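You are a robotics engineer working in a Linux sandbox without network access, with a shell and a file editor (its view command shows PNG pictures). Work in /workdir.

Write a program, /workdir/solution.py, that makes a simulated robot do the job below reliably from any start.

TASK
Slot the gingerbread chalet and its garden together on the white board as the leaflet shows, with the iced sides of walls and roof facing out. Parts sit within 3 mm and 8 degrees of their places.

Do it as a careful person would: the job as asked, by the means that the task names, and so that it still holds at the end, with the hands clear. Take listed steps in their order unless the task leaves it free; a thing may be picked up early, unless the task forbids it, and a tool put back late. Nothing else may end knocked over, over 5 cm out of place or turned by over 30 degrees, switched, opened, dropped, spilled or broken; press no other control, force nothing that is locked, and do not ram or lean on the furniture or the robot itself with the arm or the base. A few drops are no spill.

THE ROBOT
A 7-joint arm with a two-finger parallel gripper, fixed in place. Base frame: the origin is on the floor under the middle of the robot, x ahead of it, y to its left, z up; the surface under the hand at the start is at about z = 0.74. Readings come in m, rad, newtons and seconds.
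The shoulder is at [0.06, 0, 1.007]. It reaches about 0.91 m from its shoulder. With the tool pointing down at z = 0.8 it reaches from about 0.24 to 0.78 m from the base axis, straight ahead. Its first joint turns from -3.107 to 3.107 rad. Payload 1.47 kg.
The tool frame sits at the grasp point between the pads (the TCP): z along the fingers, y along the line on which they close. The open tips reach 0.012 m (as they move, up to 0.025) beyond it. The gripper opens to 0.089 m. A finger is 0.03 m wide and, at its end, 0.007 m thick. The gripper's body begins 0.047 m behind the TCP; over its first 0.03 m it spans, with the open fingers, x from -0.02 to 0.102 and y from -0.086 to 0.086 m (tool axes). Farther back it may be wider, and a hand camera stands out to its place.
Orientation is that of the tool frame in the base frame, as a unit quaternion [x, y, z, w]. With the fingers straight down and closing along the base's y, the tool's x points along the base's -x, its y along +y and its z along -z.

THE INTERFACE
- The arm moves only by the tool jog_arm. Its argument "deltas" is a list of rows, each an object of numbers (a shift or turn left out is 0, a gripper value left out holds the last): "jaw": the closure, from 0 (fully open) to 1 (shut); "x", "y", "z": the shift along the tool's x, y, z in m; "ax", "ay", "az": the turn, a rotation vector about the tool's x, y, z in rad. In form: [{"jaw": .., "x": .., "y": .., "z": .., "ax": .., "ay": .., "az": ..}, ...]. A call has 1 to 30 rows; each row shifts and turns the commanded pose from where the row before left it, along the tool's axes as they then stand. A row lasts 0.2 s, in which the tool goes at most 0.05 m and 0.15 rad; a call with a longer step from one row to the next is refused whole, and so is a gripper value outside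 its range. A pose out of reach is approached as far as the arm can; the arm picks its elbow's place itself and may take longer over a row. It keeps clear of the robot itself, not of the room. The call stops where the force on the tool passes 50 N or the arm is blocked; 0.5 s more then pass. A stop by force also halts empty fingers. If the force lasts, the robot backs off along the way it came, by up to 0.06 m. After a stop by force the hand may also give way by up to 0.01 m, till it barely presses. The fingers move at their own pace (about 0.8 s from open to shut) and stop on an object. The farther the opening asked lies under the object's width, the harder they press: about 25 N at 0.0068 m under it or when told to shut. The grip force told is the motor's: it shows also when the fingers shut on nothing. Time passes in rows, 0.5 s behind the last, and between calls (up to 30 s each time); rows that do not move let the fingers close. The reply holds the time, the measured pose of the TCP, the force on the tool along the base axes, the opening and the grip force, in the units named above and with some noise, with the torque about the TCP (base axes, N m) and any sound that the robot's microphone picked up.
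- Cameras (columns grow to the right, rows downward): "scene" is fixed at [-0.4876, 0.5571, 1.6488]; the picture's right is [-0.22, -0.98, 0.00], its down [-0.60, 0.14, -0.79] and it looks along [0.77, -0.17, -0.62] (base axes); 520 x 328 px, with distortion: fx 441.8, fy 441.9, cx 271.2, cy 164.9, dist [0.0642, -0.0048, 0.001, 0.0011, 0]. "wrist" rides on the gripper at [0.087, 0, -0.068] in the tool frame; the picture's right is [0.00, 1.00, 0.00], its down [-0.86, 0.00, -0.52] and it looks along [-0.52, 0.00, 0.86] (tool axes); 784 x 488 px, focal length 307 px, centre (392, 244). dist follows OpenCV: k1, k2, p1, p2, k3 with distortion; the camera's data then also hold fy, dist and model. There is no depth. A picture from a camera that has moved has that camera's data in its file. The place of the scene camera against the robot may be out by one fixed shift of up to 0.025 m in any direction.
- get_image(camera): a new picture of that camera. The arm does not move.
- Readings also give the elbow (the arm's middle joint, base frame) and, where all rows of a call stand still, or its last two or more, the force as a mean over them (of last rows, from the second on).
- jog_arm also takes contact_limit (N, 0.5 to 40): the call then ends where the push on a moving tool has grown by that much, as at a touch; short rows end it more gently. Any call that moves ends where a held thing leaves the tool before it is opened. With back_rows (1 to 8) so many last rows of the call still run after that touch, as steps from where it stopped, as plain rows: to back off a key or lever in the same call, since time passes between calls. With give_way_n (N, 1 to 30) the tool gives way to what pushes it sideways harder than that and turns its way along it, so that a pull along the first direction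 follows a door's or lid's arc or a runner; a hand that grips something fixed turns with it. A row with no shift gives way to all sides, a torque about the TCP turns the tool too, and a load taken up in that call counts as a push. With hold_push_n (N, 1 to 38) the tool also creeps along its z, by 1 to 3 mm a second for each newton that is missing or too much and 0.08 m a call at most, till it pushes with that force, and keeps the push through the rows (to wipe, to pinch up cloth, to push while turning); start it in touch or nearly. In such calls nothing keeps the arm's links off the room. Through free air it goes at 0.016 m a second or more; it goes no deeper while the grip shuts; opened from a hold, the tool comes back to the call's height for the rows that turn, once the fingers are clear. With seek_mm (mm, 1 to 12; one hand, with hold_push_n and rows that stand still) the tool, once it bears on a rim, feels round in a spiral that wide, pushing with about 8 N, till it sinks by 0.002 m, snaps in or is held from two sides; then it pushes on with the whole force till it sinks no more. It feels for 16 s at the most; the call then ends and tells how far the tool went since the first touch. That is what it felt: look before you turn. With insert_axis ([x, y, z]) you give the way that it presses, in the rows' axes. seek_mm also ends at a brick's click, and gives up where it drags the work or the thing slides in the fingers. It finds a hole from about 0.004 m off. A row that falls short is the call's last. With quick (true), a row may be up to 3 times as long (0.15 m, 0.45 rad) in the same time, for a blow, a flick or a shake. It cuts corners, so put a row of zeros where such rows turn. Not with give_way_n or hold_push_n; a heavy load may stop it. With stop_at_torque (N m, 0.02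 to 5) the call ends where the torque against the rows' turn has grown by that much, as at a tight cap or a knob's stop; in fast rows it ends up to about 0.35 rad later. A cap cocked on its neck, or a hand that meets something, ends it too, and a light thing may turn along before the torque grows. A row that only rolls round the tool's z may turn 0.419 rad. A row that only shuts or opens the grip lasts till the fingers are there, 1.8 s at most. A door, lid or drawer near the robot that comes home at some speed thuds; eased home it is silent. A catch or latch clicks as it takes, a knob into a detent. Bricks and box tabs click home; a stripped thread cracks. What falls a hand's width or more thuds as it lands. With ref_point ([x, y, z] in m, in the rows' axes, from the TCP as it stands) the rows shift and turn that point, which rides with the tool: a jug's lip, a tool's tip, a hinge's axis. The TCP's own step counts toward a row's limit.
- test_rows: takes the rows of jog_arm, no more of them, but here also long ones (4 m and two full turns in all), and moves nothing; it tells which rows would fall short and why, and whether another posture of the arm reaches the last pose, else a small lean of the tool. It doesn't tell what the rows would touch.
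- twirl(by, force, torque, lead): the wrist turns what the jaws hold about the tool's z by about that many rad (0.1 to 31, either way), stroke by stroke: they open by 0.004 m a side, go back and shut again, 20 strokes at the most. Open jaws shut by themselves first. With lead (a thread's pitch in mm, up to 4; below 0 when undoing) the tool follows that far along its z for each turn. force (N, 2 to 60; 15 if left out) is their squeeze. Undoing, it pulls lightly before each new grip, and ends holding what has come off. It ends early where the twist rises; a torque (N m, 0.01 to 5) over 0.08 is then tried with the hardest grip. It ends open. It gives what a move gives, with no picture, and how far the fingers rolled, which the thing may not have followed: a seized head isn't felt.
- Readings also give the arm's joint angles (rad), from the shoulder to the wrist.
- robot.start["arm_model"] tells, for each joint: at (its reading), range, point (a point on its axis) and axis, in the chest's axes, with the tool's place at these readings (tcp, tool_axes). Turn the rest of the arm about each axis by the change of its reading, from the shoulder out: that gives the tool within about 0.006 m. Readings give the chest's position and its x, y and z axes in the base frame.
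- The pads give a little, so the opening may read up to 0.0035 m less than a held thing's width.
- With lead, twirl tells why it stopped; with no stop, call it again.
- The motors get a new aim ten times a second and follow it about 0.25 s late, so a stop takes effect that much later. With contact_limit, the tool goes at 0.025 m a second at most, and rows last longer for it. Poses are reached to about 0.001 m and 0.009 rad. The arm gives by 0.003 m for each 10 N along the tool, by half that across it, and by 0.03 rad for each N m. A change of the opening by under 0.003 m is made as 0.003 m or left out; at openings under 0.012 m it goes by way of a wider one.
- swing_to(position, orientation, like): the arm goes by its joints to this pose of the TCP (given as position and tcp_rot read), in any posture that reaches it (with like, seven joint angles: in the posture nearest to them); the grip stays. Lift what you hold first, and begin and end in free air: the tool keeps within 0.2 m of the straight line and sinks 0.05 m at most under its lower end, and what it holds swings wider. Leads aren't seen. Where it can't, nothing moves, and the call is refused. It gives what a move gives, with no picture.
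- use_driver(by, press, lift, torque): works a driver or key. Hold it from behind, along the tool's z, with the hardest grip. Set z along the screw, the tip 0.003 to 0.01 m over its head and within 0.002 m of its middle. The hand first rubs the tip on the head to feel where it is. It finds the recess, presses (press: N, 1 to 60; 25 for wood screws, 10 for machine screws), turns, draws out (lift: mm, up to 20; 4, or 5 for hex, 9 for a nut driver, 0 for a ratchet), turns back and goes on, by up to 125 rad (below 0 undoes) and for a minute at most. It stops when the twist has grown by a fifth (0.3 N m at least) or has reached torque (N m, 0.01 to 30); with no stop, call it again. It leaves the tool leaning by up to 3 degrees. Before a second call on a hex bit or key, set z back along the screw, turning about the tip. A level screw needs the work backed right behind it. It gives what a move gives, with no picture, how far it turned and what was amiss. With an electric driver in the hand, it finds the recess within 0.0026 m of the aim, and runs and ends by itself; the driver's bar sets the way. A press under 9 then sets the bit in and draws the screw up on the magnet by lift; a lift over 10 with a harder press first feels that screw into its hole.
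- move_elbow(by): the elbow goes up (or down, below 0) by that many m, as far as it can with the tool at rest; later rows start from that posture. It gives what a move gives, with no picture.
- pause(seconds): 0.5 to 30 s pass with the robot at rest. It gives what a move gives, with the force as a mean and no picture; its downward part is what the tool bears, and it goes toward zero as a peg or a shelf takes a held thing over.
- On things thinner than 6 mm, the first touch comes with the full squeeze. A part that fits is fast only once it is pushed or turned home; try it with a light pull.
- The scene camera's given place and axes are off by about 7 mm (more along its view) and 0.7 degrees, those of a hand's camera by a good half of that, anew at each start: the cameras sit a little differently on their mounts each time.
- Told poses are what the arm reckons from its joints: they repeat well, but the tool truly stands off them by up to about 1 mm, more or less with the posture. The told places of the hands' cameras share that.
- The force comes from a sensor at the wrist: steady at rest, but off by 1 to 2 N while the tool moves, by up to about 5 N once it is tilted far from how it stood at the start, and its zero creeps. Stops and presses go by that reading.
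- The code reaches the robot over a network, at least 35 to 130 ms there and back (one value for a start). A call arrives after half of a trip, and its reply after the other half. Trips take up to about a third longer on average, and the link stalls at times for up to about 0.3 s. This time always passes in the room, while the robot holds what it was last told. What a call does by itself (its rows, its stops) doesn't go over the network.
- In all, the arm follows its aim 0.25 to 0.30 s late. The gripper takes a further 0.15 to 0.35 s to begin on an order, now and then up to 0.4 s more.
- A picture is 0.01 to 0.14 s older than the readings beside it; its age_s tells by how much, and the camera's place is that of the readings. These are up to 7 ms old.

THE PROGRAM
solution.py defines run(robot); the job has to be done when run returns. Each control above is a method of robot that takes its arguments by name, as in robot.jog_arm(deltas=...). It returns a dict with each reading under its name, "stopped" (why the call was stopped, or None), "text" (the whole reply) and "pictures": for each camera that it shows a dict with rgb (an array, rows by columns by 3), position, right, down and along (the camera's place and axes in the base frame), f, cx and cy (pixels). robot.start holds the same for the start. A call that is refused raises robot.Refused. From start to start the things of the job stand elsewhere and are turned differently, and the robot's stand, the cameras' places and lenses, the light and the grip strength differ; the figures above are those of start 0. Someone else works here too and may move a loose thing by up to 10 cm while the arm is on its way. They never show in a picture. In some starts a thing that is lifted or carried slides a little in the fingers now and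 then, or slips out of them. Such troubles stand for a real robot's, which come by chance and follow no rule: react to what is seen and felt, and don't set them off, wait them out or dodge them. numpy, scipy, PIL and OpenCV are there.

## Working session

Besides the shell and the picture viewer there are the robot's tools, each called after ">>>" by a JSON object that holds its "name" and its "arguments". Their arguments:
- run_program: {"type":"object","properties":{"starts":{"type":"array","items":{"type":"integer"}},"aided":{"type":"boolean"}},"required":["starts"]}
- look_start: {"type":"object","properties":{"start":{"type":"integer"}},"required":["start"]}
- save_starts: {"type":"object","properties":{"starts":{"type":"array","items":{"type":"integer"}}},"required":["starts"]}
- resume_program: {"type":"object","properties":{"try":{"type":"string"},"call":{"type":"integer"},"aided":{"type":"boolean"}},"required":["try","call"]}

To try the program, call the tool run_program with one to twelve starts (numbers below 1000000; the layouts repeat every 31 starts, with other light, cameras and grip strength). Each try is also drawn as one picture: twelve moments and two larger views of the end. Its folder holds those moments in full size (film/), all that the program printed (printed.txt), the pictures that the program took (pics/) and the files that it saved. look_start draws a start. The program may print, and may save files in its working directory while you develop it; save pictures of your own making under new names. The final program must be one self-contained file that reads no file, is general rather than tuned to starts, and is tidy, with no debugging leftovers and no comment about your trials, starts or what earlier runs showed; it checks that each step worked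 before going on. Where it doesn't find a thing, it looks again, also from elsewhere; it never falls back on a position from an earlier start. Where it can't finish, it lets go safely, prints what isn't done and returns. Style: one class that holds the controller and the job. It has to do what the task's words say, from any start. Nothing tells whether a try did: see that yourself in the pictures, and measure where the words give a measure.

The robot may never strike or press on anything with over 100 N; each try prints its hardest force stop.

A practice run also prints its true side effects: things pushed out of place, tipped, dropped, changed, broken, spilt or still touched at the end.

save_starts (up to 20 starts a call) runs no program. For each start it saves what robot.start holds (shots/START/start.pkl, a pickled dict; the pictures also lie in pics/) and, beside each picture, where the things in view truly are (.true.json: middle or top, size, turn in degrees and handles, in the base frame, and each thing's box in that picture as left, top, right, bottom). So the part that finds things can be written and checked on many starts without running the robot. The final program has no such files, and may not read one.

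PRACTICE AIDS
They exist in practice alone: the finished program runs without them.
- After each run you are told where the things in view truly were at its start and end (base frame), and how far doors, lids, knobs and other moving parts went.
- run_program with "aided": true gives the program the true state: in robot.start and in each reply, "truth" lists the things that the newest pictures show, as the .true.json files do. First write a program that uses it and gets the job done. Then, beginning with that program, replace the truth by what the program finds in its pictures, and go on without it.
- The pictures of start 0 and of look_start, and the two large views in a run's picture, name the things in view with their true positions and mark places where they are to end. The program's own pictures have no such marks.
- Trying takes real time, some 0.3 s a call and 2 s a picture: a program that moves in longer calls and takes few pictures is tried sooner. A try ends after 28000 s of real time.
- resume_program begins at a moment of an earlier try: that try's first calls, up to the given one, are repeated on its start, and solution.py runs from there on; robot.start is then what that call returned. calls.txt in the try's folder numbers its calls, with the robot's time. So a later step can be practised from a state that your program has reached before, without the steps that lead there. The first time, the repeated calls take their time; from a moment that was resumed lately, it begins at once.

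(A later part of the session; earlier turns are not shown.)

```bash
cd /workdir; wc -l src/*.py; ls
```

```text
   279 src/00_geom.py
   323 src/05_vision.py
   280 src/07_kit.py
   107 src/08_fallen.py
   281 src/10_motion.py
   326 src/20_look.py
   197 src/30_plan.py
   414 src/40_job.py
  2207 total
B1.npy
asides.py
base.py
build.sh
cal0.py
cases.pkl
dev.py
dr.sh
drops.py
e1.py
e10.py
e11.py
e12.py
e13.py
e14.py
e15.py
e16.py
e17.py
e2.py
e3.py
e4.py
e5.py
e6.py
e7.py
e8.py
e9.py
ed.py
exp.sh
firseqs.pkl
grips.pkl
jt.py
lg.sh
m2.py
m3.py
m4.py
meas.py
mk.sh
mont.py
mv.py
o1.txt
o2.txt
old_grip.txt
pics
pm.py
resume.sh
runs
s1.pkl
s2.pkl
seqs.pkl
shots
slides.py
solution.py
src
src_ctx10a
src_ctx3
src_ctx5
src_ctx7a
src_ctx8a
src_ctx8b
start0
t0.py
t1.py
t10.py
t11.py
t12.py
t13.py
t14.py
t15.py
t16.py
t17.py
t18.py
t19.py
t2.py
t20.py
t21.py
t22.py
t23.py
t24.py
t25.py
t26.py
t27.py
t28.py
t29.py
t3.py
t30.py
t31.py
t32.py
t33.py
t34.py
t35.py
t36.py
t37.py
t38.py
t39.py
t4.py
t40.py
t41.py
t42.py
t43.py
t44.py
t45.py
t46.py
t5.py
t6.py
t7.py
t8.py
t9.py
tab.py
v
vis0.py
x1.npy
```

```bash
cd /workdir; cat src/40_job.py
```

```text
    # ------------------------------------------------------------------ handling

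    def clasp(self, part, width):
        """Closes on a part just hard enough to carry it, since all the parts are soft.

        The fingers land a little differently each time, so they try again rather than ask for more."""
        way, iced = HANDLING[part.kind], part.kind in ICED
        weak, least = 0, 0.75 * min(way.width, width)
        for _ in range(24):
            self.set_jaw(width - way.pinch)
            self.log('clasp', self.opening * 1000, self.squeeze, self.force)  #DEV
            if self.squeeze > 7:
                width += 0.2 * MM
            elif self.squeeze > (2.6 if iced and weak < 7 else 1.9):
                return
            elif self.squeeze < 0.7 and width > way.width + MM:
                width -= MM
            else:
                weak += 1
                width -= 0.3 * MM * (weak > (9 if iced else 1))
            self.set_jaw(width + 2 * ROOM)
            if width < least:
                break
        raise Astray(part)

    def check_hold(self):
        if self.held is not None and (self.squeeze < 0.8 or self.reply["stopped"]):
            self.rest()
            self.log('hold?', self.opening * 1000, self.squeeze)  #DEV
            if self.squeeze < 0.8:
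                raise Trouble(f"the {self.held.kind} slipped out of the fingers")

    def overlap(self, part, M, axis):
        """How far the hand at this pose has to go along the axis to be past the part."""
        return (cloud([part]) @ axis).max() - (hand_corners(M, self.opening) @ axis).min()

    def pick(self, take):
        """Takes a part after measuring it from above and again from close by."""
        part, axis = take.part, take.axis
        goal = part.pose @ inv(take.grip)
        self.mind_posture()
        self.set_jaw(take.width + 2 * ROOM)
        over = self.overlap(part, goal, axis) + 0.02
        over, out = (max(over, SLANT), SLANT) if axis[2] < 0.95 else (over, 0.018)
        self.travel(shifted(goal, axis * over))
        views = []
        for close in (False, True):
            views.append(self.look())
            if not self.track(part, views if part.kind in SMALL else views[-1:]) and (close or axis[2] > 0.95):
                raise Astray(part)
            self.log('  pick', self.versus(part))  #DEV
            goal = part.pose @ inv(take.grip)
            self.descend(shifted(goal, axis * 3 * MM) if close else within_reach(shifted(goal, axis * over)), part)
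        if self.creep(goal, -axis, 1.5) > 0.5 * MM:
            self.move(shifted(self.aim, axis * 1.5 * MM))
        self.clasp(part, take.width)
        self.grip = squared(inv(self.tool) @ part.pose, part.kind)
        self.origin = thing_of(part.kind, part.pose, part.base, part.base and inv(part.base.pose) @ part.pose)
        if part.kind in LONG and not self.fallen(part):
            self.vacant.append(part.pose)
        self.held, self.held_width, part.base, part.seat = part, take.width, None, None
        if not self.move(within_reach(shifted(self.aim, axis * out)), step=0.004, limit=5):
            self.check_hold()
            raise Trouble(f"the {part.kind} does not come free")
        self.check_hold()

    def insert(self, plan):
        """Feels the held part into its seat, a little to one side or another if it stays on the rim."""
        part, way = self.held, HANDLING[self.held.kind]

        def above(height):
            return lifted(frame, height) @ plan.turn @ inv(self.grip)

        def measure(first=False):
            self.check_hold()
            view = self.look()
            self.measure_grip(view, first)
            found = self.measure_seat(view, part.kind, plan.base, plan.seat)
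            self.log('  held', self.versus(part), 'board', self.versus(plan.base), 'to go', untwist(inv(found @ plan.turn) @ part.pose) * 1000)  #DEV
            return found

        frame, rim = plan.base.pose @ plan.seat, way.entry
        self.travel(above(rim + 0.025))
        frame = measure(first=True)
        self.descend(above(rim + 0.018))
        grip = self.grip
        for nudge in NUDGES:
            frame = measure()
            axis, across = frame[:3, 2], self.tool[:3, 1]
            frame = shifted(frame, nudge @ [np.cross(axis, across), across])
            self.descend(above(rim + 0.004))
            self.creep(above(plan.short - 2.5 * MM), -axis, *((1.0, 2 * MM) if part.kind in SMALL else (1.6, 3.5 * MM)))
            frame = measure()
            height = apply(inv(frame), part.pose[:3, 3])[2]
            self.log('  DOWN', part.kind, nudge * 1000, height * 1000, 'short', plan.short * 1000)  #DEV
            if height < max(way.guided, plan.short + 0.7 * MM):
                return axis
            rim = min(way.entry, height + 0.003)
            self.move(shifted(self.aim, axis * (rim + 0.008 - height)), step=0.004)
            if norm(rotvec(inv(grip) @ self.grip)) > 0.2:
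                break
        raise Trouble(f"the {part.kind} does not go in")

    def release(self, axis):
        """Opens the fingers a little and draws them back; a plank first slides down between them."""
        part, width = self.held, max(self.held_width, self.opening)
        for room in (1.5 * MM, 7 * MM)[part.kind != "plank":]:
            self.set_jaw(width + room)
        self.held = None
        self.move(within_reach(shifted(self.aim, axis * max(0.05, self.overlap(part, self.tool, axis) + 0.012))),
                  step=0.01, settle=1)

    def press(self, part, frame, height):
        """Pushes a part down its seat with the closed fingertips; returns how high it felt in the end."""
        self.set_jaw(0.0)
        axis, top = frame[:3, 2], lifted(frame, part.shape.points[:, 2].max() + tip_length(0.0))
        goals = [top @ pose(R=downward(turn) @ rot(0, pitch, 0)) for turn in (0, PI) for pitch in (0, -0.2, 0.2)]
        goal = min(goals, key=lambda M: strain(M) + norm(rotvec(inv(self.tool) @ M)))
        start = shifted(goal, axis * (height + 0.004))
        self.travel(shifted(start, axis * 0.02))
        self.descend(shifted(start, axis * 0.02))
        self.descend(start)
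        felt = self.creep(shifted(goal, -axis * 4.5 * MM), -axis, 2.5) - 4.5 * MM
        self.log('  PRESSED', felt * 1000)  #DEV
        self.move(within_reach(shifted(self.aim, axis * 0.04)), step=0.01, settle=1)
        return felt

    def secure(self, part):
        """Checks that a part which was let go is down in its seat, and presses it down if in doubt."""
        view = self.look()
        frame = self.measure_seat(view, part.kind, part.base, part.seat)
        if self.sits(part, frame, [view], 0.72, 1.8 * MM):
            return
        way = HANDLING[part.kind]
        height = max(way.guided, way.short) + 3 * MM
        for _ in range(3):
            height = self.press(part, frame, height)
            if -4 * MM < height < 1.5 * MM:
                return
            if height < 0:
                break
        part.base, part.seat, part.pose = None, None, lifted(frame, max(height, 0.0))
        if height < 0 or part.kind in SMALL or part.kind in LONG:
            raise Astray(part)
        raise Trouble(f"the {part.kind} sticks above its seat")

    def place(self, plan):
        """Puts the held part on its seat; it stays in the hand if the board or rack has to be found again."""
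        part = self.held
        try:
            axis = self.insert(plan)
        except Astray:
            self.relocate(plan.base)
            axis = self.insert(plan)
        self.release(axis)
        part.pose = plan.base.pose @ plan.seat @ plan.turn
        if part.kind in SMALL and plan.base is not self.board:
            self.relocate(part)
        else:
            part.base, part.seat = plan.base, plan.seat @ plan.turn
            self.secure(part)

    def set_down(self, M):
        """Lowers the held part onto the table at this pose and lets it go."""
        part, goal = self.held, M @ inv(self.grip)
        self.travel(goal)
        self.descend(shifted(goal, UP * 0.02))
        self.creep(shifted(goal, -UP * 3 * MM), -UP, 0.5)
        self.release(UP)
        part.pose = M

    def put_back(self):
        """Returns the held part to its slot, or lays it on a free spot if it was loose or did not go back before."""
        part, origin = self.held, self.origin
        if origin.base is not None:
            slot = Record(base=origin.base, seat=origin.seat, turn=np.eye(4), short=0.0)
            origin.base = None if part.kind in RESTS else origin.base
            return self.place(slot)
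        lying = resting(part.kind, np.eye(3) if part.kind in LONG else origin.pose[:3, :3]).pose
        places = [origin.pose] + [spot @ lying for spot in self.spots(part)] * int(part.kind in RESTS)
        self.set_down(min(places, key=lambda M: self.room_to_lay(part, M, [M @ inv(self.grip)], self.opening)))

    def drag(self, part):
        """Slides a lying part, with the closed fingertips on its top, to where it is easier to take."""
        shift = self.plan_drag(part)
        self.log('DRAG', shift)  #DEV
        if shift is None:
            return False
        self.mind_posture()
        self.set_jaw(0.0)
        for measured in (False, True):
            touch = self.fingering(part, shift)
            if touch is None:
                raise Trouble(f"the {part.kind} is out of reach")
            self.travel(lifted(touch, -SLANT))
            self.descend(lifted(touch, -SLANT))
            if not measured and not self.track(part, [self.look()]):
                raise Astray(part)
        self.descend(lifted(shifted(touch, UP * 4 * MM), -6 * MM))
        self.descend(shifted(touch, UP * 5 * MM))
        count = int(np.ceil(norm(shift) / 0.02))
        for _ in range(count):
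            self.creep(shifted(self.aim, UP * -14 * MM), -UP, 2.5)
            self.move(shifted(self.aim, shift / count), step=0.005)
            part.pose = shifted(part.pose, shift / count)
            if not self.move(shifted(self.aim, UP * 2 * MM)):
                break
        self.move(within_reach(shifted(self.aim, UP * 0.05)), step=0.02)
        self.relocate(part)
        return True

    def stop_over(self, part, anyway=False):
        """Lifts a part out to a free spot, where it can be taken properly."""
        plan = self.plan_stopover(part, anyway)
        self.log('STOPOVER', plan and (plan[0].cost, plan[0].crowding, plan[0].width, plan[0].axis, plan[1][:3, 3]))  #DEV
        if plan:
            self.pick(plan[0])
            self.set_down(plan[1])
            self.relocate(part)
        return plan is not None

    def turn_over(self, plank):
        """Lays a plank that is face down on a free spot, face up."""
        plan = self.plan_turnover(plank) if plank.face_down else None
        self.log('TURNOVER', plan and (plan[0].cost, plan[0].crowding, plan[1][:3, 3]))  #DEV
        if plan:
            take, spot = plan
            path = turning_path(spot)
            self.pick(take)
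            self.travel(path[0])
            self.descend(shifted(path[0], UP * 0.01))
            self.move(*path, step=0.005, turn=0.04, limit=8)
            self.release(UP)
            plank.pose = spot
            self.relocate(plank)
        return plan is not None

    def park(self, part):
        """Stands a loose part in a free slot of a rack."""
        plan = self.plan_parking(part)
        if plan:
            self.carry(plan)
        return plan is not None

    def move_aside(self, part):
        return (part.kind in SMALL and self.park(part)) or self.stop_over(part, anyway=True)

    # ------------------------------------------------------------------ the job

    def steps_left(self):
        """The steps of the leaflet that are not done, each with its seats that are still empty."""
        for name, kind, seats in STEPS:
            taken = [t.seat[:3, 3] for t in self.things if t.kind == kind and t.base and t.base is self.board]
            empty = [place for place in seats if all(norm(place[:3, 3] - other) > MM for other in taken)]
            if empty:
                yield Record(name=name, kind=kind, seats=empty)

    def open_seats(self, kind):
        """The seats that parts of this kind are to fill next."""
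        return next((step.seats for step in self.steps_left() if step.kind == kind), [])

    def fallen(self, part):
        """Whether a big part is neither in a rack nor flat and face up on the table."""
        if part.kind in LONG:
            return part.face_down or part.pose[2, 3] > self.table + 3 * MM
        return part.base is None and part.kind not in SMALL

    def carry(self, plan):
        self.log('PLAN', plan.take.part.kind, plan.cost, plan.short * 1000, untwist(plan.take.grip), plan.base.kind)  #DEV
        self.pick(plan.take)
        self.place(plan)

    def advance(self, kind):
        """Puts a part of this kind on its seat, or makes way for that; a fallen part comes first."""
        parts = [t for t in self.things if t.kind == kind and t.base is not self.board]
        if self.lost_house() or not parts:
            self.sweep()
            if self.lost_house() or not any(t.kind == kind and t.base is not self.board for t in self.things):
                raise Lost("board" if self.lost_house() else kind)
            return
        if kind == "plank" and any(self.park(small) for place in self.open_seats(kind)
                                   for small in self.small_ones_by(thing_of(kind, self.board.pose @ place), 0.035)):
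            return
        parts = [part for part in parts if self.fallen(part)] or parts
        plan = cheapest(self.plan_onward(part) for part in parts
                        if self.fallen(part) or not self.small_ones_by(part, 3 * MM))
        remedies = [(remedy, small) for part in parts if not self.fallen(part)
                    for small in self.small_ones_by(part, 0.04) for remedy in (self.park, self.stop_over)]
        for part in parts:
            flat = kind in LONG and not self.fallen(part)
            ways = (self.drag, self.stop_over) if flat else (self.turn_over, self.stop_over, self.drag)
            remedies += [(remedy, part) for remedy in ways if part.base is None]
        if plan is None:
            remedies += [(self.move_aside, other) for part in parts for other in self.neighbours(part)]
        if (plan is None or plan.cost > 11) and any(remedy(part) for remedy, part in remedies):
            return
        if plan is None:
            raise Astray(parts[0])
        self.carry(plan)

    def recover(self, trouble):
        """Empties the hand after a step that went wrong and looks for what is no longer where it was."""
        print(trouble)
        self.log('TROUBLE', trouble)  #DEV
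        self.rest()
        part = self.held
        if part is not None and self.squeeze > 0.8:
            self.put_back()
            for doubtful in () if isinstance(trouble, Astray) else self.inspect():
                self.mend(doubtful)
        elif part is not None:
            self.held = None
            self.back_off()
            self.relocate(part)
        else:
            self.back_off()
        if isinstance(trouble, Astray):
            self.relocate(trouble.thing)

    def back_off(self):
        """Draws the empty fingers back along themselves, and shuts them far enough to leave the camera a free view."""
        if self.tool[2, 3] < self.table + 0.2:
            self.move(within_reach(self.aim @ pose(-0.04 * UP)), step=0.01)
        self.move(within_reach(shifted(self.aim, UP * max(0.0, self.safe_height(self.aim) - self.aim[2, 3]))))
        self.set_jaw(0.012)

    def persist(self, action, finished):
        """Repeats an action until the work is finished, recovering from what goes wrong; False if it never is."""
        troubles, trouble = 0, None
        for _ in range(20):
            try:
                if trouble is not None:
                    self.recover(trouble)
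                trouble = None
                self.checkpoint()  #DEV
                if finished():
                    return True
                action()
            except (Trouble, self.robot.Refused) as raised:
                troubles, trouble = troubles + (4 if isinstance(raised, Lost) else 1), raised
                if troubles > 6:
                    print(trouble)
                    break
        return False

    def next_step(self):
        return next((step.name for step in self.steps_left()), None)

    def assemble(self):
        """Takes the steps in their order, going back to one that came undone; True once all are done."""
        for _ in range(3 * len(STEPS)):
            step = next(self.steps_left(), None)
            if step is None or not self.persist(lambda: self.advance(step.kind), lambda: self.next_step() != step.name):
                break
        return self.next_step() is None

    def inspect(self):
        """Looks at the chalet from all sides; returns the parts that do not show in their seats.

        The icing of the roof has edges enough to pass for a chimney, so that has to show its colours too."""
        views = self.close_views(apply(self.board.pose, [0, -0.01, 0.04]))
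        self.track(self.board, views)

        def shows(part):
            self.log('  share', part.kind, colour_share(part, views, without(self.things, [part])))  #DEV
            return (self.sits(part, self.board.pose @ part.seat, views, 0.55, 3.5 * MM)
                    and (part.kind != "chimney" or colour_share(part, views, without(self.things, [part])) > 0.47))

        return [part for part in self.group(self.board)[:-1] if part.kind not in ICED and not shows(part)]

    def mend(self, part):
        """Sees to a part that did not show in its seat.

        From above the roof may pass for the chimney, and by touch one half of a fir for both; these get a second look."""
        self.set_jaw(0.012)
        self.look_at(middle(part), 0.17, PI, 0.0)
        self.secure(part)
        if part.kind in ("chimney", "white_fir") and any(doubtful is part for doubtful in self.inspect()):
            part.base, part.seat = None, None
            raise Astray(part)

    def finish(self):
        """Checks the finished work and mends it; True if all is well in the end."""
        doubtful = []
        if not self.persist(lambda: doubtful.append(self.inspect()), lambda: bool(doubtful)):
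            return False
        parts = doubtful[0]
        return self.persist(lambda: self.mend(parts.pop()), lambda: not parts) and self.assemble()

    def let_go(self):
        """Lays down what is still held and lifts the hand clear."""
        with contextlib.suppress(Trouble, self.robot.Refused):
            if self.held is not None:
                self.put_back()
        with contextlib.suppress(Trouble, self.robot.Refused):
            if self.held is not None and self.squeeze > 0.8:
                self.creep(shifted(self.aim, UP * (self.table - self.aim[2, 3])), -UP, 1.0)
                self.release(UP)
            self.back_off()

    def build(self):
        self.take_posture()
        self.set_jaw(0.012)
        done = self.persist(self.survey, lambda: self.surveyed) and self.assemble() and self.finish()
        self.let_go()
        print("done" if done else "not done: " + (", ".join(step.name for step in self.steps_left()) or "final check"))

    def checkpoint(self):  #DEV
        __import__('pickle').dump({k: v for k, v in vars(self).items() if k not in ('robot', 'reply')}, open(f'state{self.reply["t"]:07.1f}.pkl', 'wb'))  #DEV


def run(robot):
    ChaletBuilder(robot).build()
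```

```bash
cd /workdir; cat src/30_plan.py src/08_fallen.py
```

```text
    # ------------------------------------------------------------------ planning

    def outline_with(self, extra):
        """The outline, seen from above, round the things, the places where planks lay and some extra points."""
        points = np.vstack([cloud(self.things)[::5], *extra] + [spot[:3, 3] for spot in self.vacant])
        return cv2.convexHull(points[:, :2].astype(np.float32))

    def clear_area(self):
        """The area between the robot and the things, where nothing unknown stands."""
        return self.outline_with([SHOULDER])

    def crowding(self, M, opening, points, axis, least):
        """A cost for the hand's nearness to the points as it comes along the axis; infinite if it won't fit."""
        low = hand_corners(M, opening)[:, 2] - self.table
        if low.min() < 0.5 * MM or low[16:].min() < 4 * MM:
            return np.inf
        gap = 1.0
        for back in [0 * axis, 0.015 * axis, 0.04 * axis] + [SLANT * axis + 0.03 * UP] * int(axis[2] < 0.95):
            gap = min(gap, clearance(shifted(M, back), opening, points))
            if gap < least:
                return np.inf
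        return (max(0.0, 4 * MM - gap) / (2 * MM)) ** 2

    def comes_free(self, part, axis):
        """Whether nothing hangs over a part in this direction."""
        points, normals = np.moveaxis(part.shape.faces, 1, 0)
        points = apply(part.pose, spread_out(points[normals @ part.pose[:3, :3].T @ axis > 0.2], 60)) + 6 * MM * axis
        return unhidden(middle(part) + axis, points, without(self.things, [part])).all()

    def takes(self, part, options):
        """Those of the grips that have room to take the part and to draw it out, roughly the best first."""
        area, around = self.clear_area(), cloud(self.things)
        around = around[norm(around - middle(part)) < 0.18]
        straight = [upward(part)] * int(upward(part)[2] > 0.6 and self.comes_free(part, upward(part)))
        options = [(cost + strain(M) + trespass(M, area), M, width) for cost, M, width in options]
        options = [option for option in options if option[0] < np.inf]
        for cost, M, width in sorted(options, key=lambda option: option[0]):
            backward = M[2, 2] > -0.9 if part.kind in SMALL else upward(part)[2] < 0.95
            for axis in straight + [-M[:3, 2]] * int(backward):
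                crowding = self.crowding(M, width + 2 * ROOM, around, axis, MM)
                if crowding < np.inf and self.comes_free(part, axis):
                    grip = inv(M) @ part.pose
                    yield Record(part=part, cost=cost, crowding=crowding, grip=grip, width=width, axis=axis)
                    break

    def best_takes(self, part, options):
        return sorted(itertools.islice(self.takes(part, options), 12), key=lambda take: take.cost + take.crowding)

    def plan(self, part, base, seats):
        """The best way to take the part to one of the seats of the board or rack, or None."""
        way, area, scene = HANDLING[part.kind], self.clear_area(), cloud(without(self.things, [part]))
        turns = [np.eye(3)] if part.kind in ICED else spins(part.kind)[::2 if part.kind == "toadstool" else 1]
        ends = []
        for place in seats:
            frame = base.pose @ place
            near = scene[(norm(scene - frame[:3, 3]) < 0.2) & (scene[:, 2] > frame[2, 3] - 0.04)]
            ends += [(place, pose(R=turn), frame, near) for turn in turns]
        best, least_rest = Record(cost=np.inf), 0.0
        for take in self.takes(part, () if part.face_down else grips(part)):
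            if take.cost + least_rest >= best.cost:
                break
            puts = [frame @ turn @ inv(take.grip) for _, turn, frame, _ in ends]
            doubts = [6 if base is self.board else 2 * abs(put[:3, 1] @ base.pose[:3, 0]) for put in puts]
            totals = [take.cost + take.crowding + strain(put) + trespass(put, area) + steep(take) * doubt
                      for put, doubt in zip(puts, doubts)]
            for k in np.argsort(totals):
                place, turn, frame, near = ends[k]
                if totals[k] + least_rest >= best.cost:
                    break
                for short in np.arange(0, way.short + MM / 2, MM):
                    rest = self.crowding(shifted(puts[k], frame[:3, 2] * short), take.width + 2 * ROOM, near,
                                         frame[:3, 2], 0.4 * MM)
                    if rest < np.inf:
                        rest = min(rest, 1.5) + 2.5 * short / way.entry
                        if totals[k] + rest < best.cost:
                            least_rest = 0.8 * rest if way.short else 0.0
                            best = Record(cost=totals[k] + rest, take=take, base=base, seat=place, turn=turn,
                                          short=short)
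                        break
        return best if best.cost < np.inf else None

    def plan_parking(self, part):
        """The best way to stand a loose part in a free slot of a rack, or None."""
        return cheapest(self.plan(part, rack, slots) for rack, slots in self.free_slots(part.kind)
                        if slots and part.base is None)

    def plan_onward(self, part):
        """The best way to take a part to its seat, or else to a rack, out of which it comes more easily."""
        direct = self.plan(part, self.board, self.open_seats(part.kind))
        parking = self.plan_parking(part) if direct is None or direct.cost > 7.5 else None
        if parking:
            parking.cost += 4
        return cheapest([direct, parking])

    def prospect(self, part):
        """A cost for getting on with a loose part from where it is, straight away or else by lifting it out."""
        if part.face_down:
            ways = [take.cost + take.crowding for take in self.takes(part, turning_grips(part))]
        else:
            ways = [plan.cost for plan in [self.plan_onward(part)] if plan]
        if ways:
            return min(ways)
        return next((25 + take.cost + take.crowding for take in self.takes(part, rough_grips(part))), np.inf)

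    def spots(self, part):
        """Level frames on which a part may be laid: where planks lay before, or on the emptied rack of the walls."""
        racks = [t.pose for t in self.things if t.kind == "wall_rack" and len(self.group(t)) == 1 and part.kind in LONG]
        return [frame @ pose(R=rot(0, 0, k * PI / 4)) for frame in self.vacant + racks for k in range(8)]

    def room_to_lay(self, part, M, path, width):
        """A cost for laying the part at this pose with the hand on this path; infinite if there is no room."""
        laid, points, area = thing_of(part.kind, M), cloud(without(self.things, [part])), self.clear_area()
        points = points[norm(points - M[:3, 3]) < 0.25]
        cost = max(strain(put) + trespass(put, area) for put in path)
        beside = points[points[:, 2] > cloud([laid])[:, 2].min() + 2 * MM]
        if cost == np.inf or outline_gap(laid, beside) < (0.03 if part.kind in SMALL else 0.01):
            return np.inf
        return cost + max(self.crowding(put, width + 2 * ROOM, points, UP, 0.5 * MM) for put in path)

    def plan_stopover(self, part, anyway):
        """A take, and a pose on a free spot from which the part goes on more easily; None if there is none."""
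        start, onward = part.pose, None if anyway else self.plan_onward(part)
        best = (onward.cost - 2 if onward else np.inf, None)
        for take in self.best_takes(part, rough_grips(part))[:1 if onward else None]:
            loosed, laid = laying(take)
            for spot in self.spots(part):
                part.pose = spot @ laid
                cost = self.room_to_lay(part, spot @ loosed, [spot @ loosed @ inv(take.grip)], take.width)
                if cost < best[0]:
                    best = min(best, (cost + self.prospect(part), (take, spot @ loosed)), key=lambda option: option[0])
            part.pose = start
            if best[1]:
                return best[1]

    def plan_turnover(self, plank):
        """A take, a spot and the hand's path over it for turning a plank face up; None if there is none."""
        for take in self.best_takes(plank, turning_grips(plank)):
            cost, spot = min(((self.room_to_lay(plank, spot, turning_path(spot), take.width), spot)
                              for spot in self.spots(plank)), key=lambda option: option[0], default=(np.inf, None))
            if cost < np.inf:
                return take, spot

    def small_ones_by(self, part, gap):
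        """The loose small parts that stand on the part or within the gap of it."""
        return [t for t in without(self.things, [part])
                if t.kind in SMALL and t.base is None and outline_gap(part, cloud([t])) < gap]

    def neighbours(self, part):
        """The firs and loose small parts that may be in the way of taking a part, the nearest first."""
        firs = [t for t in without(self.things, [part]) if t.kind in FIRS and t.base is not self.board]
        gaps = [(outline_gap(part, cloud([t])), t) for t in firs + self.small_ones_by(part, 0.05)]
        return [t for gap, t in sorted(gaps, key=lambda entry: entry[0]) if gap < 0.05]

    def fingering(self, part, shift):
        """A pose, leaning as little as may be, in which the closed tips rest on the middle of a lying part."""
        skin, points, options = cloud([part]), cloud(without(self.things, [part])), []
        top = np.r_[middle(part)[:2], skin[norm(level(skin - middle(part))) < 8 * MM, 2].max()]
        yaw = np.arctan2(part.pose[1, 0] - part.pose[0, 1], part.pose[0, 0] + part.pose[1, 1])
        points = points[norm(points - top) < 0.32]
        for turn, lean in itertools.product(np.arange(8) * PI / 4, np.radians(np.r_[10:55:5, -10:-55:-5])):
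            R = downward(yaw + turn) @ rot(lean, 0, 0)
            tips = hand_corners(pose(R=R), 0.0)[:16]
            M = pose(top - tips[np.argsort(tips[:, 2])[:2]].mean(0), R)
            options.append((abs(lean) + 1.5 * abs(np.sin(turn)) + strain(shifted(M, UP * 0.02)), M))
        best = (np.inf, None)
        for cost, M in sorted(options, key=lambda option: option[0]):
            for share, axis in ((0, -M[:3, 2]), (0.5, -M[:3, 2]), (1, UP)):
                if cost < best[0]:
                    cost += self.crowding(shifted(M, share * shift), 0.0, points, axis, 2 * MM)
            best = min(best, (cost, M), key=lambda option: option[0])
        return best[1]

    def plan_drag(self, part):
        """A shift over free ground, among the other things, that makes a lying part easier to take; or None."""
        start, points, heights = part.pose, cloud(without(self.things, [part])), cloud([part])[:, 2]
        if heights.max() > self.table + 0.045 or np.ptp(heights) > 0.028:
            return None
        points = points[(points[:, 2] > heights.min() + 2 * MM) & (points[:, 2] < heights.max() + 4 * MM)]
        inward, best = unit(level(SHOULDER - middle(part))), (self.prospect(part) - 1, None)
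        least, ground, flat = min(outline_gap(part, points), 0.008), self.outline_with([]), start
        if part.kind in LONG and 0.7 < start[2, 2] < 0.995:
            flat = shifted(resting(part.kind, rot(0, 0, np.arctan2(start[1, 0], start[0, 0]))).pose,
                           np.r_[middle(part)[:2], self.table])
        for angle in sorted(np.arange(-7, 9) * PI / 8, key=abs):
            for steps in range(1, 13):
                shift = 0.01 * steps * rot(0, 0, angle) @ inward
                part.pose = shifted(start, shift)
                if outline_gap(part, points) < least - MM or beyond(ground, middle(part)) > 0 or 0.15 * steps > best[0]:
                    break
                part.pose = shifted(flat, shift)
                cost = self.prospect(part) + 0.15 * steps if steps % 2 == 0 else np.inf
                part.pose = start
                if cost < best[0] and self.fingering(part, shift) is not None:
                    best = (cost, shift)
        part.pose = start
        return best[1]


def relief(things, centre, cells):
    """The heights of the things' tops on a square grid about a point of the table."""
    points = cloud(things)
    index = np.round((points[:, :2] - centre[:2]) / CELL).astype(int) + cells
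    near = ((index >= 0) & (index <= 2 * cells)).all(1)
    heights = np.full((2 * cells + 1, 2 * cells + 1), centre[2], np.float32)
    np.maximum.at(heights, tuple(index[near].T), points[near, 2])
    return cv2.morphologyEx(heights, cv2.MORPH_CLOSE, np.ones((5, 5), np.uint8))


def settled(part, ground, centre, radius, most_lean):
    """Frames in which a part that is given about its middle comes to rest on the things of the ground."""
    places = grid_around(centre, round(radius / 2 / CELL) * 2 * CELL, 2 * CELL).swapaxes(0, 1)
    span, border = 2 * len(places) - 1, int(part.shape.radius / CELL) + 2
    windows = np.lib.stride_tricks.sliding_window_view(relief(ground, centre, span // 2 + border), (span, span))
    points = cloud([part])
    points = spread_out(points[points[:, 2] < -1.5 * MM], 90)
    if part.kind in LONG:
        yaws, leans = np.arange(48) * PI / 48, itertools.product(LEANS, LEANS[:7])
    elif abs(part.pose[2, 2]) < 0.9:
        on_edge = part.kind in FIRS and abs(part.pose[2, 1]) < 0.5
        yaws = np.arange(0, 2 * PI, 0.007 / part.shape.radius)
        leans = itertools.product(LEANS[:1 if on_edge else 5], repeat=2)
    else:
        yaws, leans = np.arange(0, 2 * PI / HANDLING[part.kind].spins, 0.007 / part.shape.radius), [(0, 0)]
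    leans = sorted((lean for lean in leans if norm(lean) < most_lean), key=norm)
    frames = np.tile(np.eye(4), (len(yaws), *places.shape[:2], 1, 1))
    frames[..., :3, 3] = places + UP
    for frame, yaw in zip(frames, yaws):
        for pitch, roll in leans:
            R = rot(0, 0, yaw) @ rot(0, pitch, 0) @ rot(roll, 0, 0)
            turned = (points @ R.T).astype(np.float32)
            i, j = np.round(turned[:, :2] / CELL).astype(int).T + border
            height = (windows[i, j, ::2, ::2] - turned[:, 2, None, None]).max(0)
            lower = height < frame[..., 2, 3] - 0.3 * MM
            frame[lower, :3, :3], frame[lower, 2, 3] = R, height[lower]
    return frames[:, norm(places - centre) < radius].reshape(-1, 4, 4)


def fit_loose(part, frame, views, others):
    """Fits a part from a frame near its own; it counts as level unless it fits clearly better askew."""
    def refine(start, tilt, widths):
        return fit_edges(moved([part], start), start, views, [3 * MM] * 3 + [tilt, tilt, 0.1], widths, others)

    askew = refine(refine(frame, 0.1, [5 * MM, 3 * MM, 1.5 * MM]).frame, 0.1, [3 * MM, 1.5 * MM])
    up = askew.frame[:3, 2]
    if up[2] < (0.9 if part.kind in SMALL else 0.999):
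        return askew
    flat = refine(pose(askew.frame[:3, 3], rot(np.cross(up, UP)) @ askew.frame[:3, :3]), 0.004, [3 * MM, 1.5 * MM])
    return flat if flat.support > askew.support - 0.08 else askew


def own_colour(things, frames, views, hiding=None):
    """The share of the things' faces that show their colours: the only sign where the ground is as brown."""
    inner, outer = probes(things, 120, 0.0)
    return colour_scores((inner, outer[:0]), frames, views, hiding) + 0.5


def likely_frames(kind, views, shown, centre, radius, others):
    """Pairs of a part given about its middle and a frame in which the colours suggest that it has come to rest."""
    near = [t for t in others if norm(level(middle(t) - centre)) < radius + t.shape.radius + SHAPES[kind].radius]
    low = [t for t in near if cloud([t])[:, 2].max() < centre[2] + 0.035]
    grounds = [(low, 1.0), (near, 1.0), (near, 0.28)][:1 if len(low) == len(near) else 3 if kind in LONG else 2]
    for turn, (ground, most_lean) in itertools.product(RESTS.get(kind, []), grounds):
        part = thing_of(kind, pose(-rot(turn) @ SHAPES[kind].middle, rot(turn)))
        frames = settled(part, ground, centre, radius, most_lean)
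        if kind in SMALL and ground is near:
            score = (own_colour([part], frames, views) - 0.5) * (frames[:, 2, 3] > centre[2] + ROOF)
        else:
            score = colour_scores(probes([part], 70, 5 * MM), frames, shown)
        if kind == "plank":
            dots = np.swapaxes(frames[:, :3, :3] @ DOTS.T + frames[:, :3, 3:], 1, 2)
            red = np.hstack([pixels(view.looks, project(view, dots)[0], RED) for view in shown])
            score += 0.5 * red.clip(0).sum(1) / ((red >= 0).sum(1) + 1)
        for other in (t for t in others if t.kind == kind):
            score[norm(frames[:, :3, 3] - middle(other)) < 7 * MM] = 0
        for _ in range(12):
            frame = frames[score.argmax()]
            if score.max() < 0.05:
                break
            score[(norm(frames[:, :3, 3] - frame[:3, 3]) < 7 * MM) & (abs(frames[:, :3, 0] @ frame[:3, 0]) > 0.95)] = 0
            yield part, frame


def detect_loose(kind, views, centre, radius, others, slots):
    """How sure the likeliest pose of a part is, and the part there; it may rest on other things or in a slot."""
    def judge(part, frame):
        fit = fit_loose(part, frame, views, others)
        things = moved([part], fit.frame)
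        evidence = merit(things, shown, others, fit)
        if kind in SMALL and fit.frame[2, 3] > centre[2] + ROOF:
            evidence = max(evidence, own_colour(things, np.eye(4)[None], views, [things + others, others])[0] - 0.57)
        new = not any(same(things[0], t) for t in others)
        score = new * min(1.0, 2 * evidence / LEAST_MERIT[kind]) * fit.support / (0.68 if kind in FIRS else 0.72)
        return Record(score=score, things=things, part=part, frame=fit.frame)

    shown, upright = [discounting(view, others) for view in views], thing_of(kind, pose(-SHAPES[kind].middle))
    starts = [(upright, slot @ inv(upright.pose)) for slot in slots]
    tries = [judge(*start) for start in starts + list(likely_frames(kind, views, shown, centre, radius, others))]
    best = max(tries, key=lambda found: found.score, default=Record(score=0.0, things=None))
    if 0.5 < best.score < 1.15:
        turns = [(0.4, 0, 0), (-0.4, 0, 0), (0, 0.25, 0), (0, -0.25, 0)] + [(PI / 2, 0, 0)] * (kind in LONG)
        tries = [best] + [judge(best.part, best.frame @ pose(R=rot(turn))) for turn in turns]
        best = max(tries, key=lambda found: found.score)
    return best.score, best.things
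```

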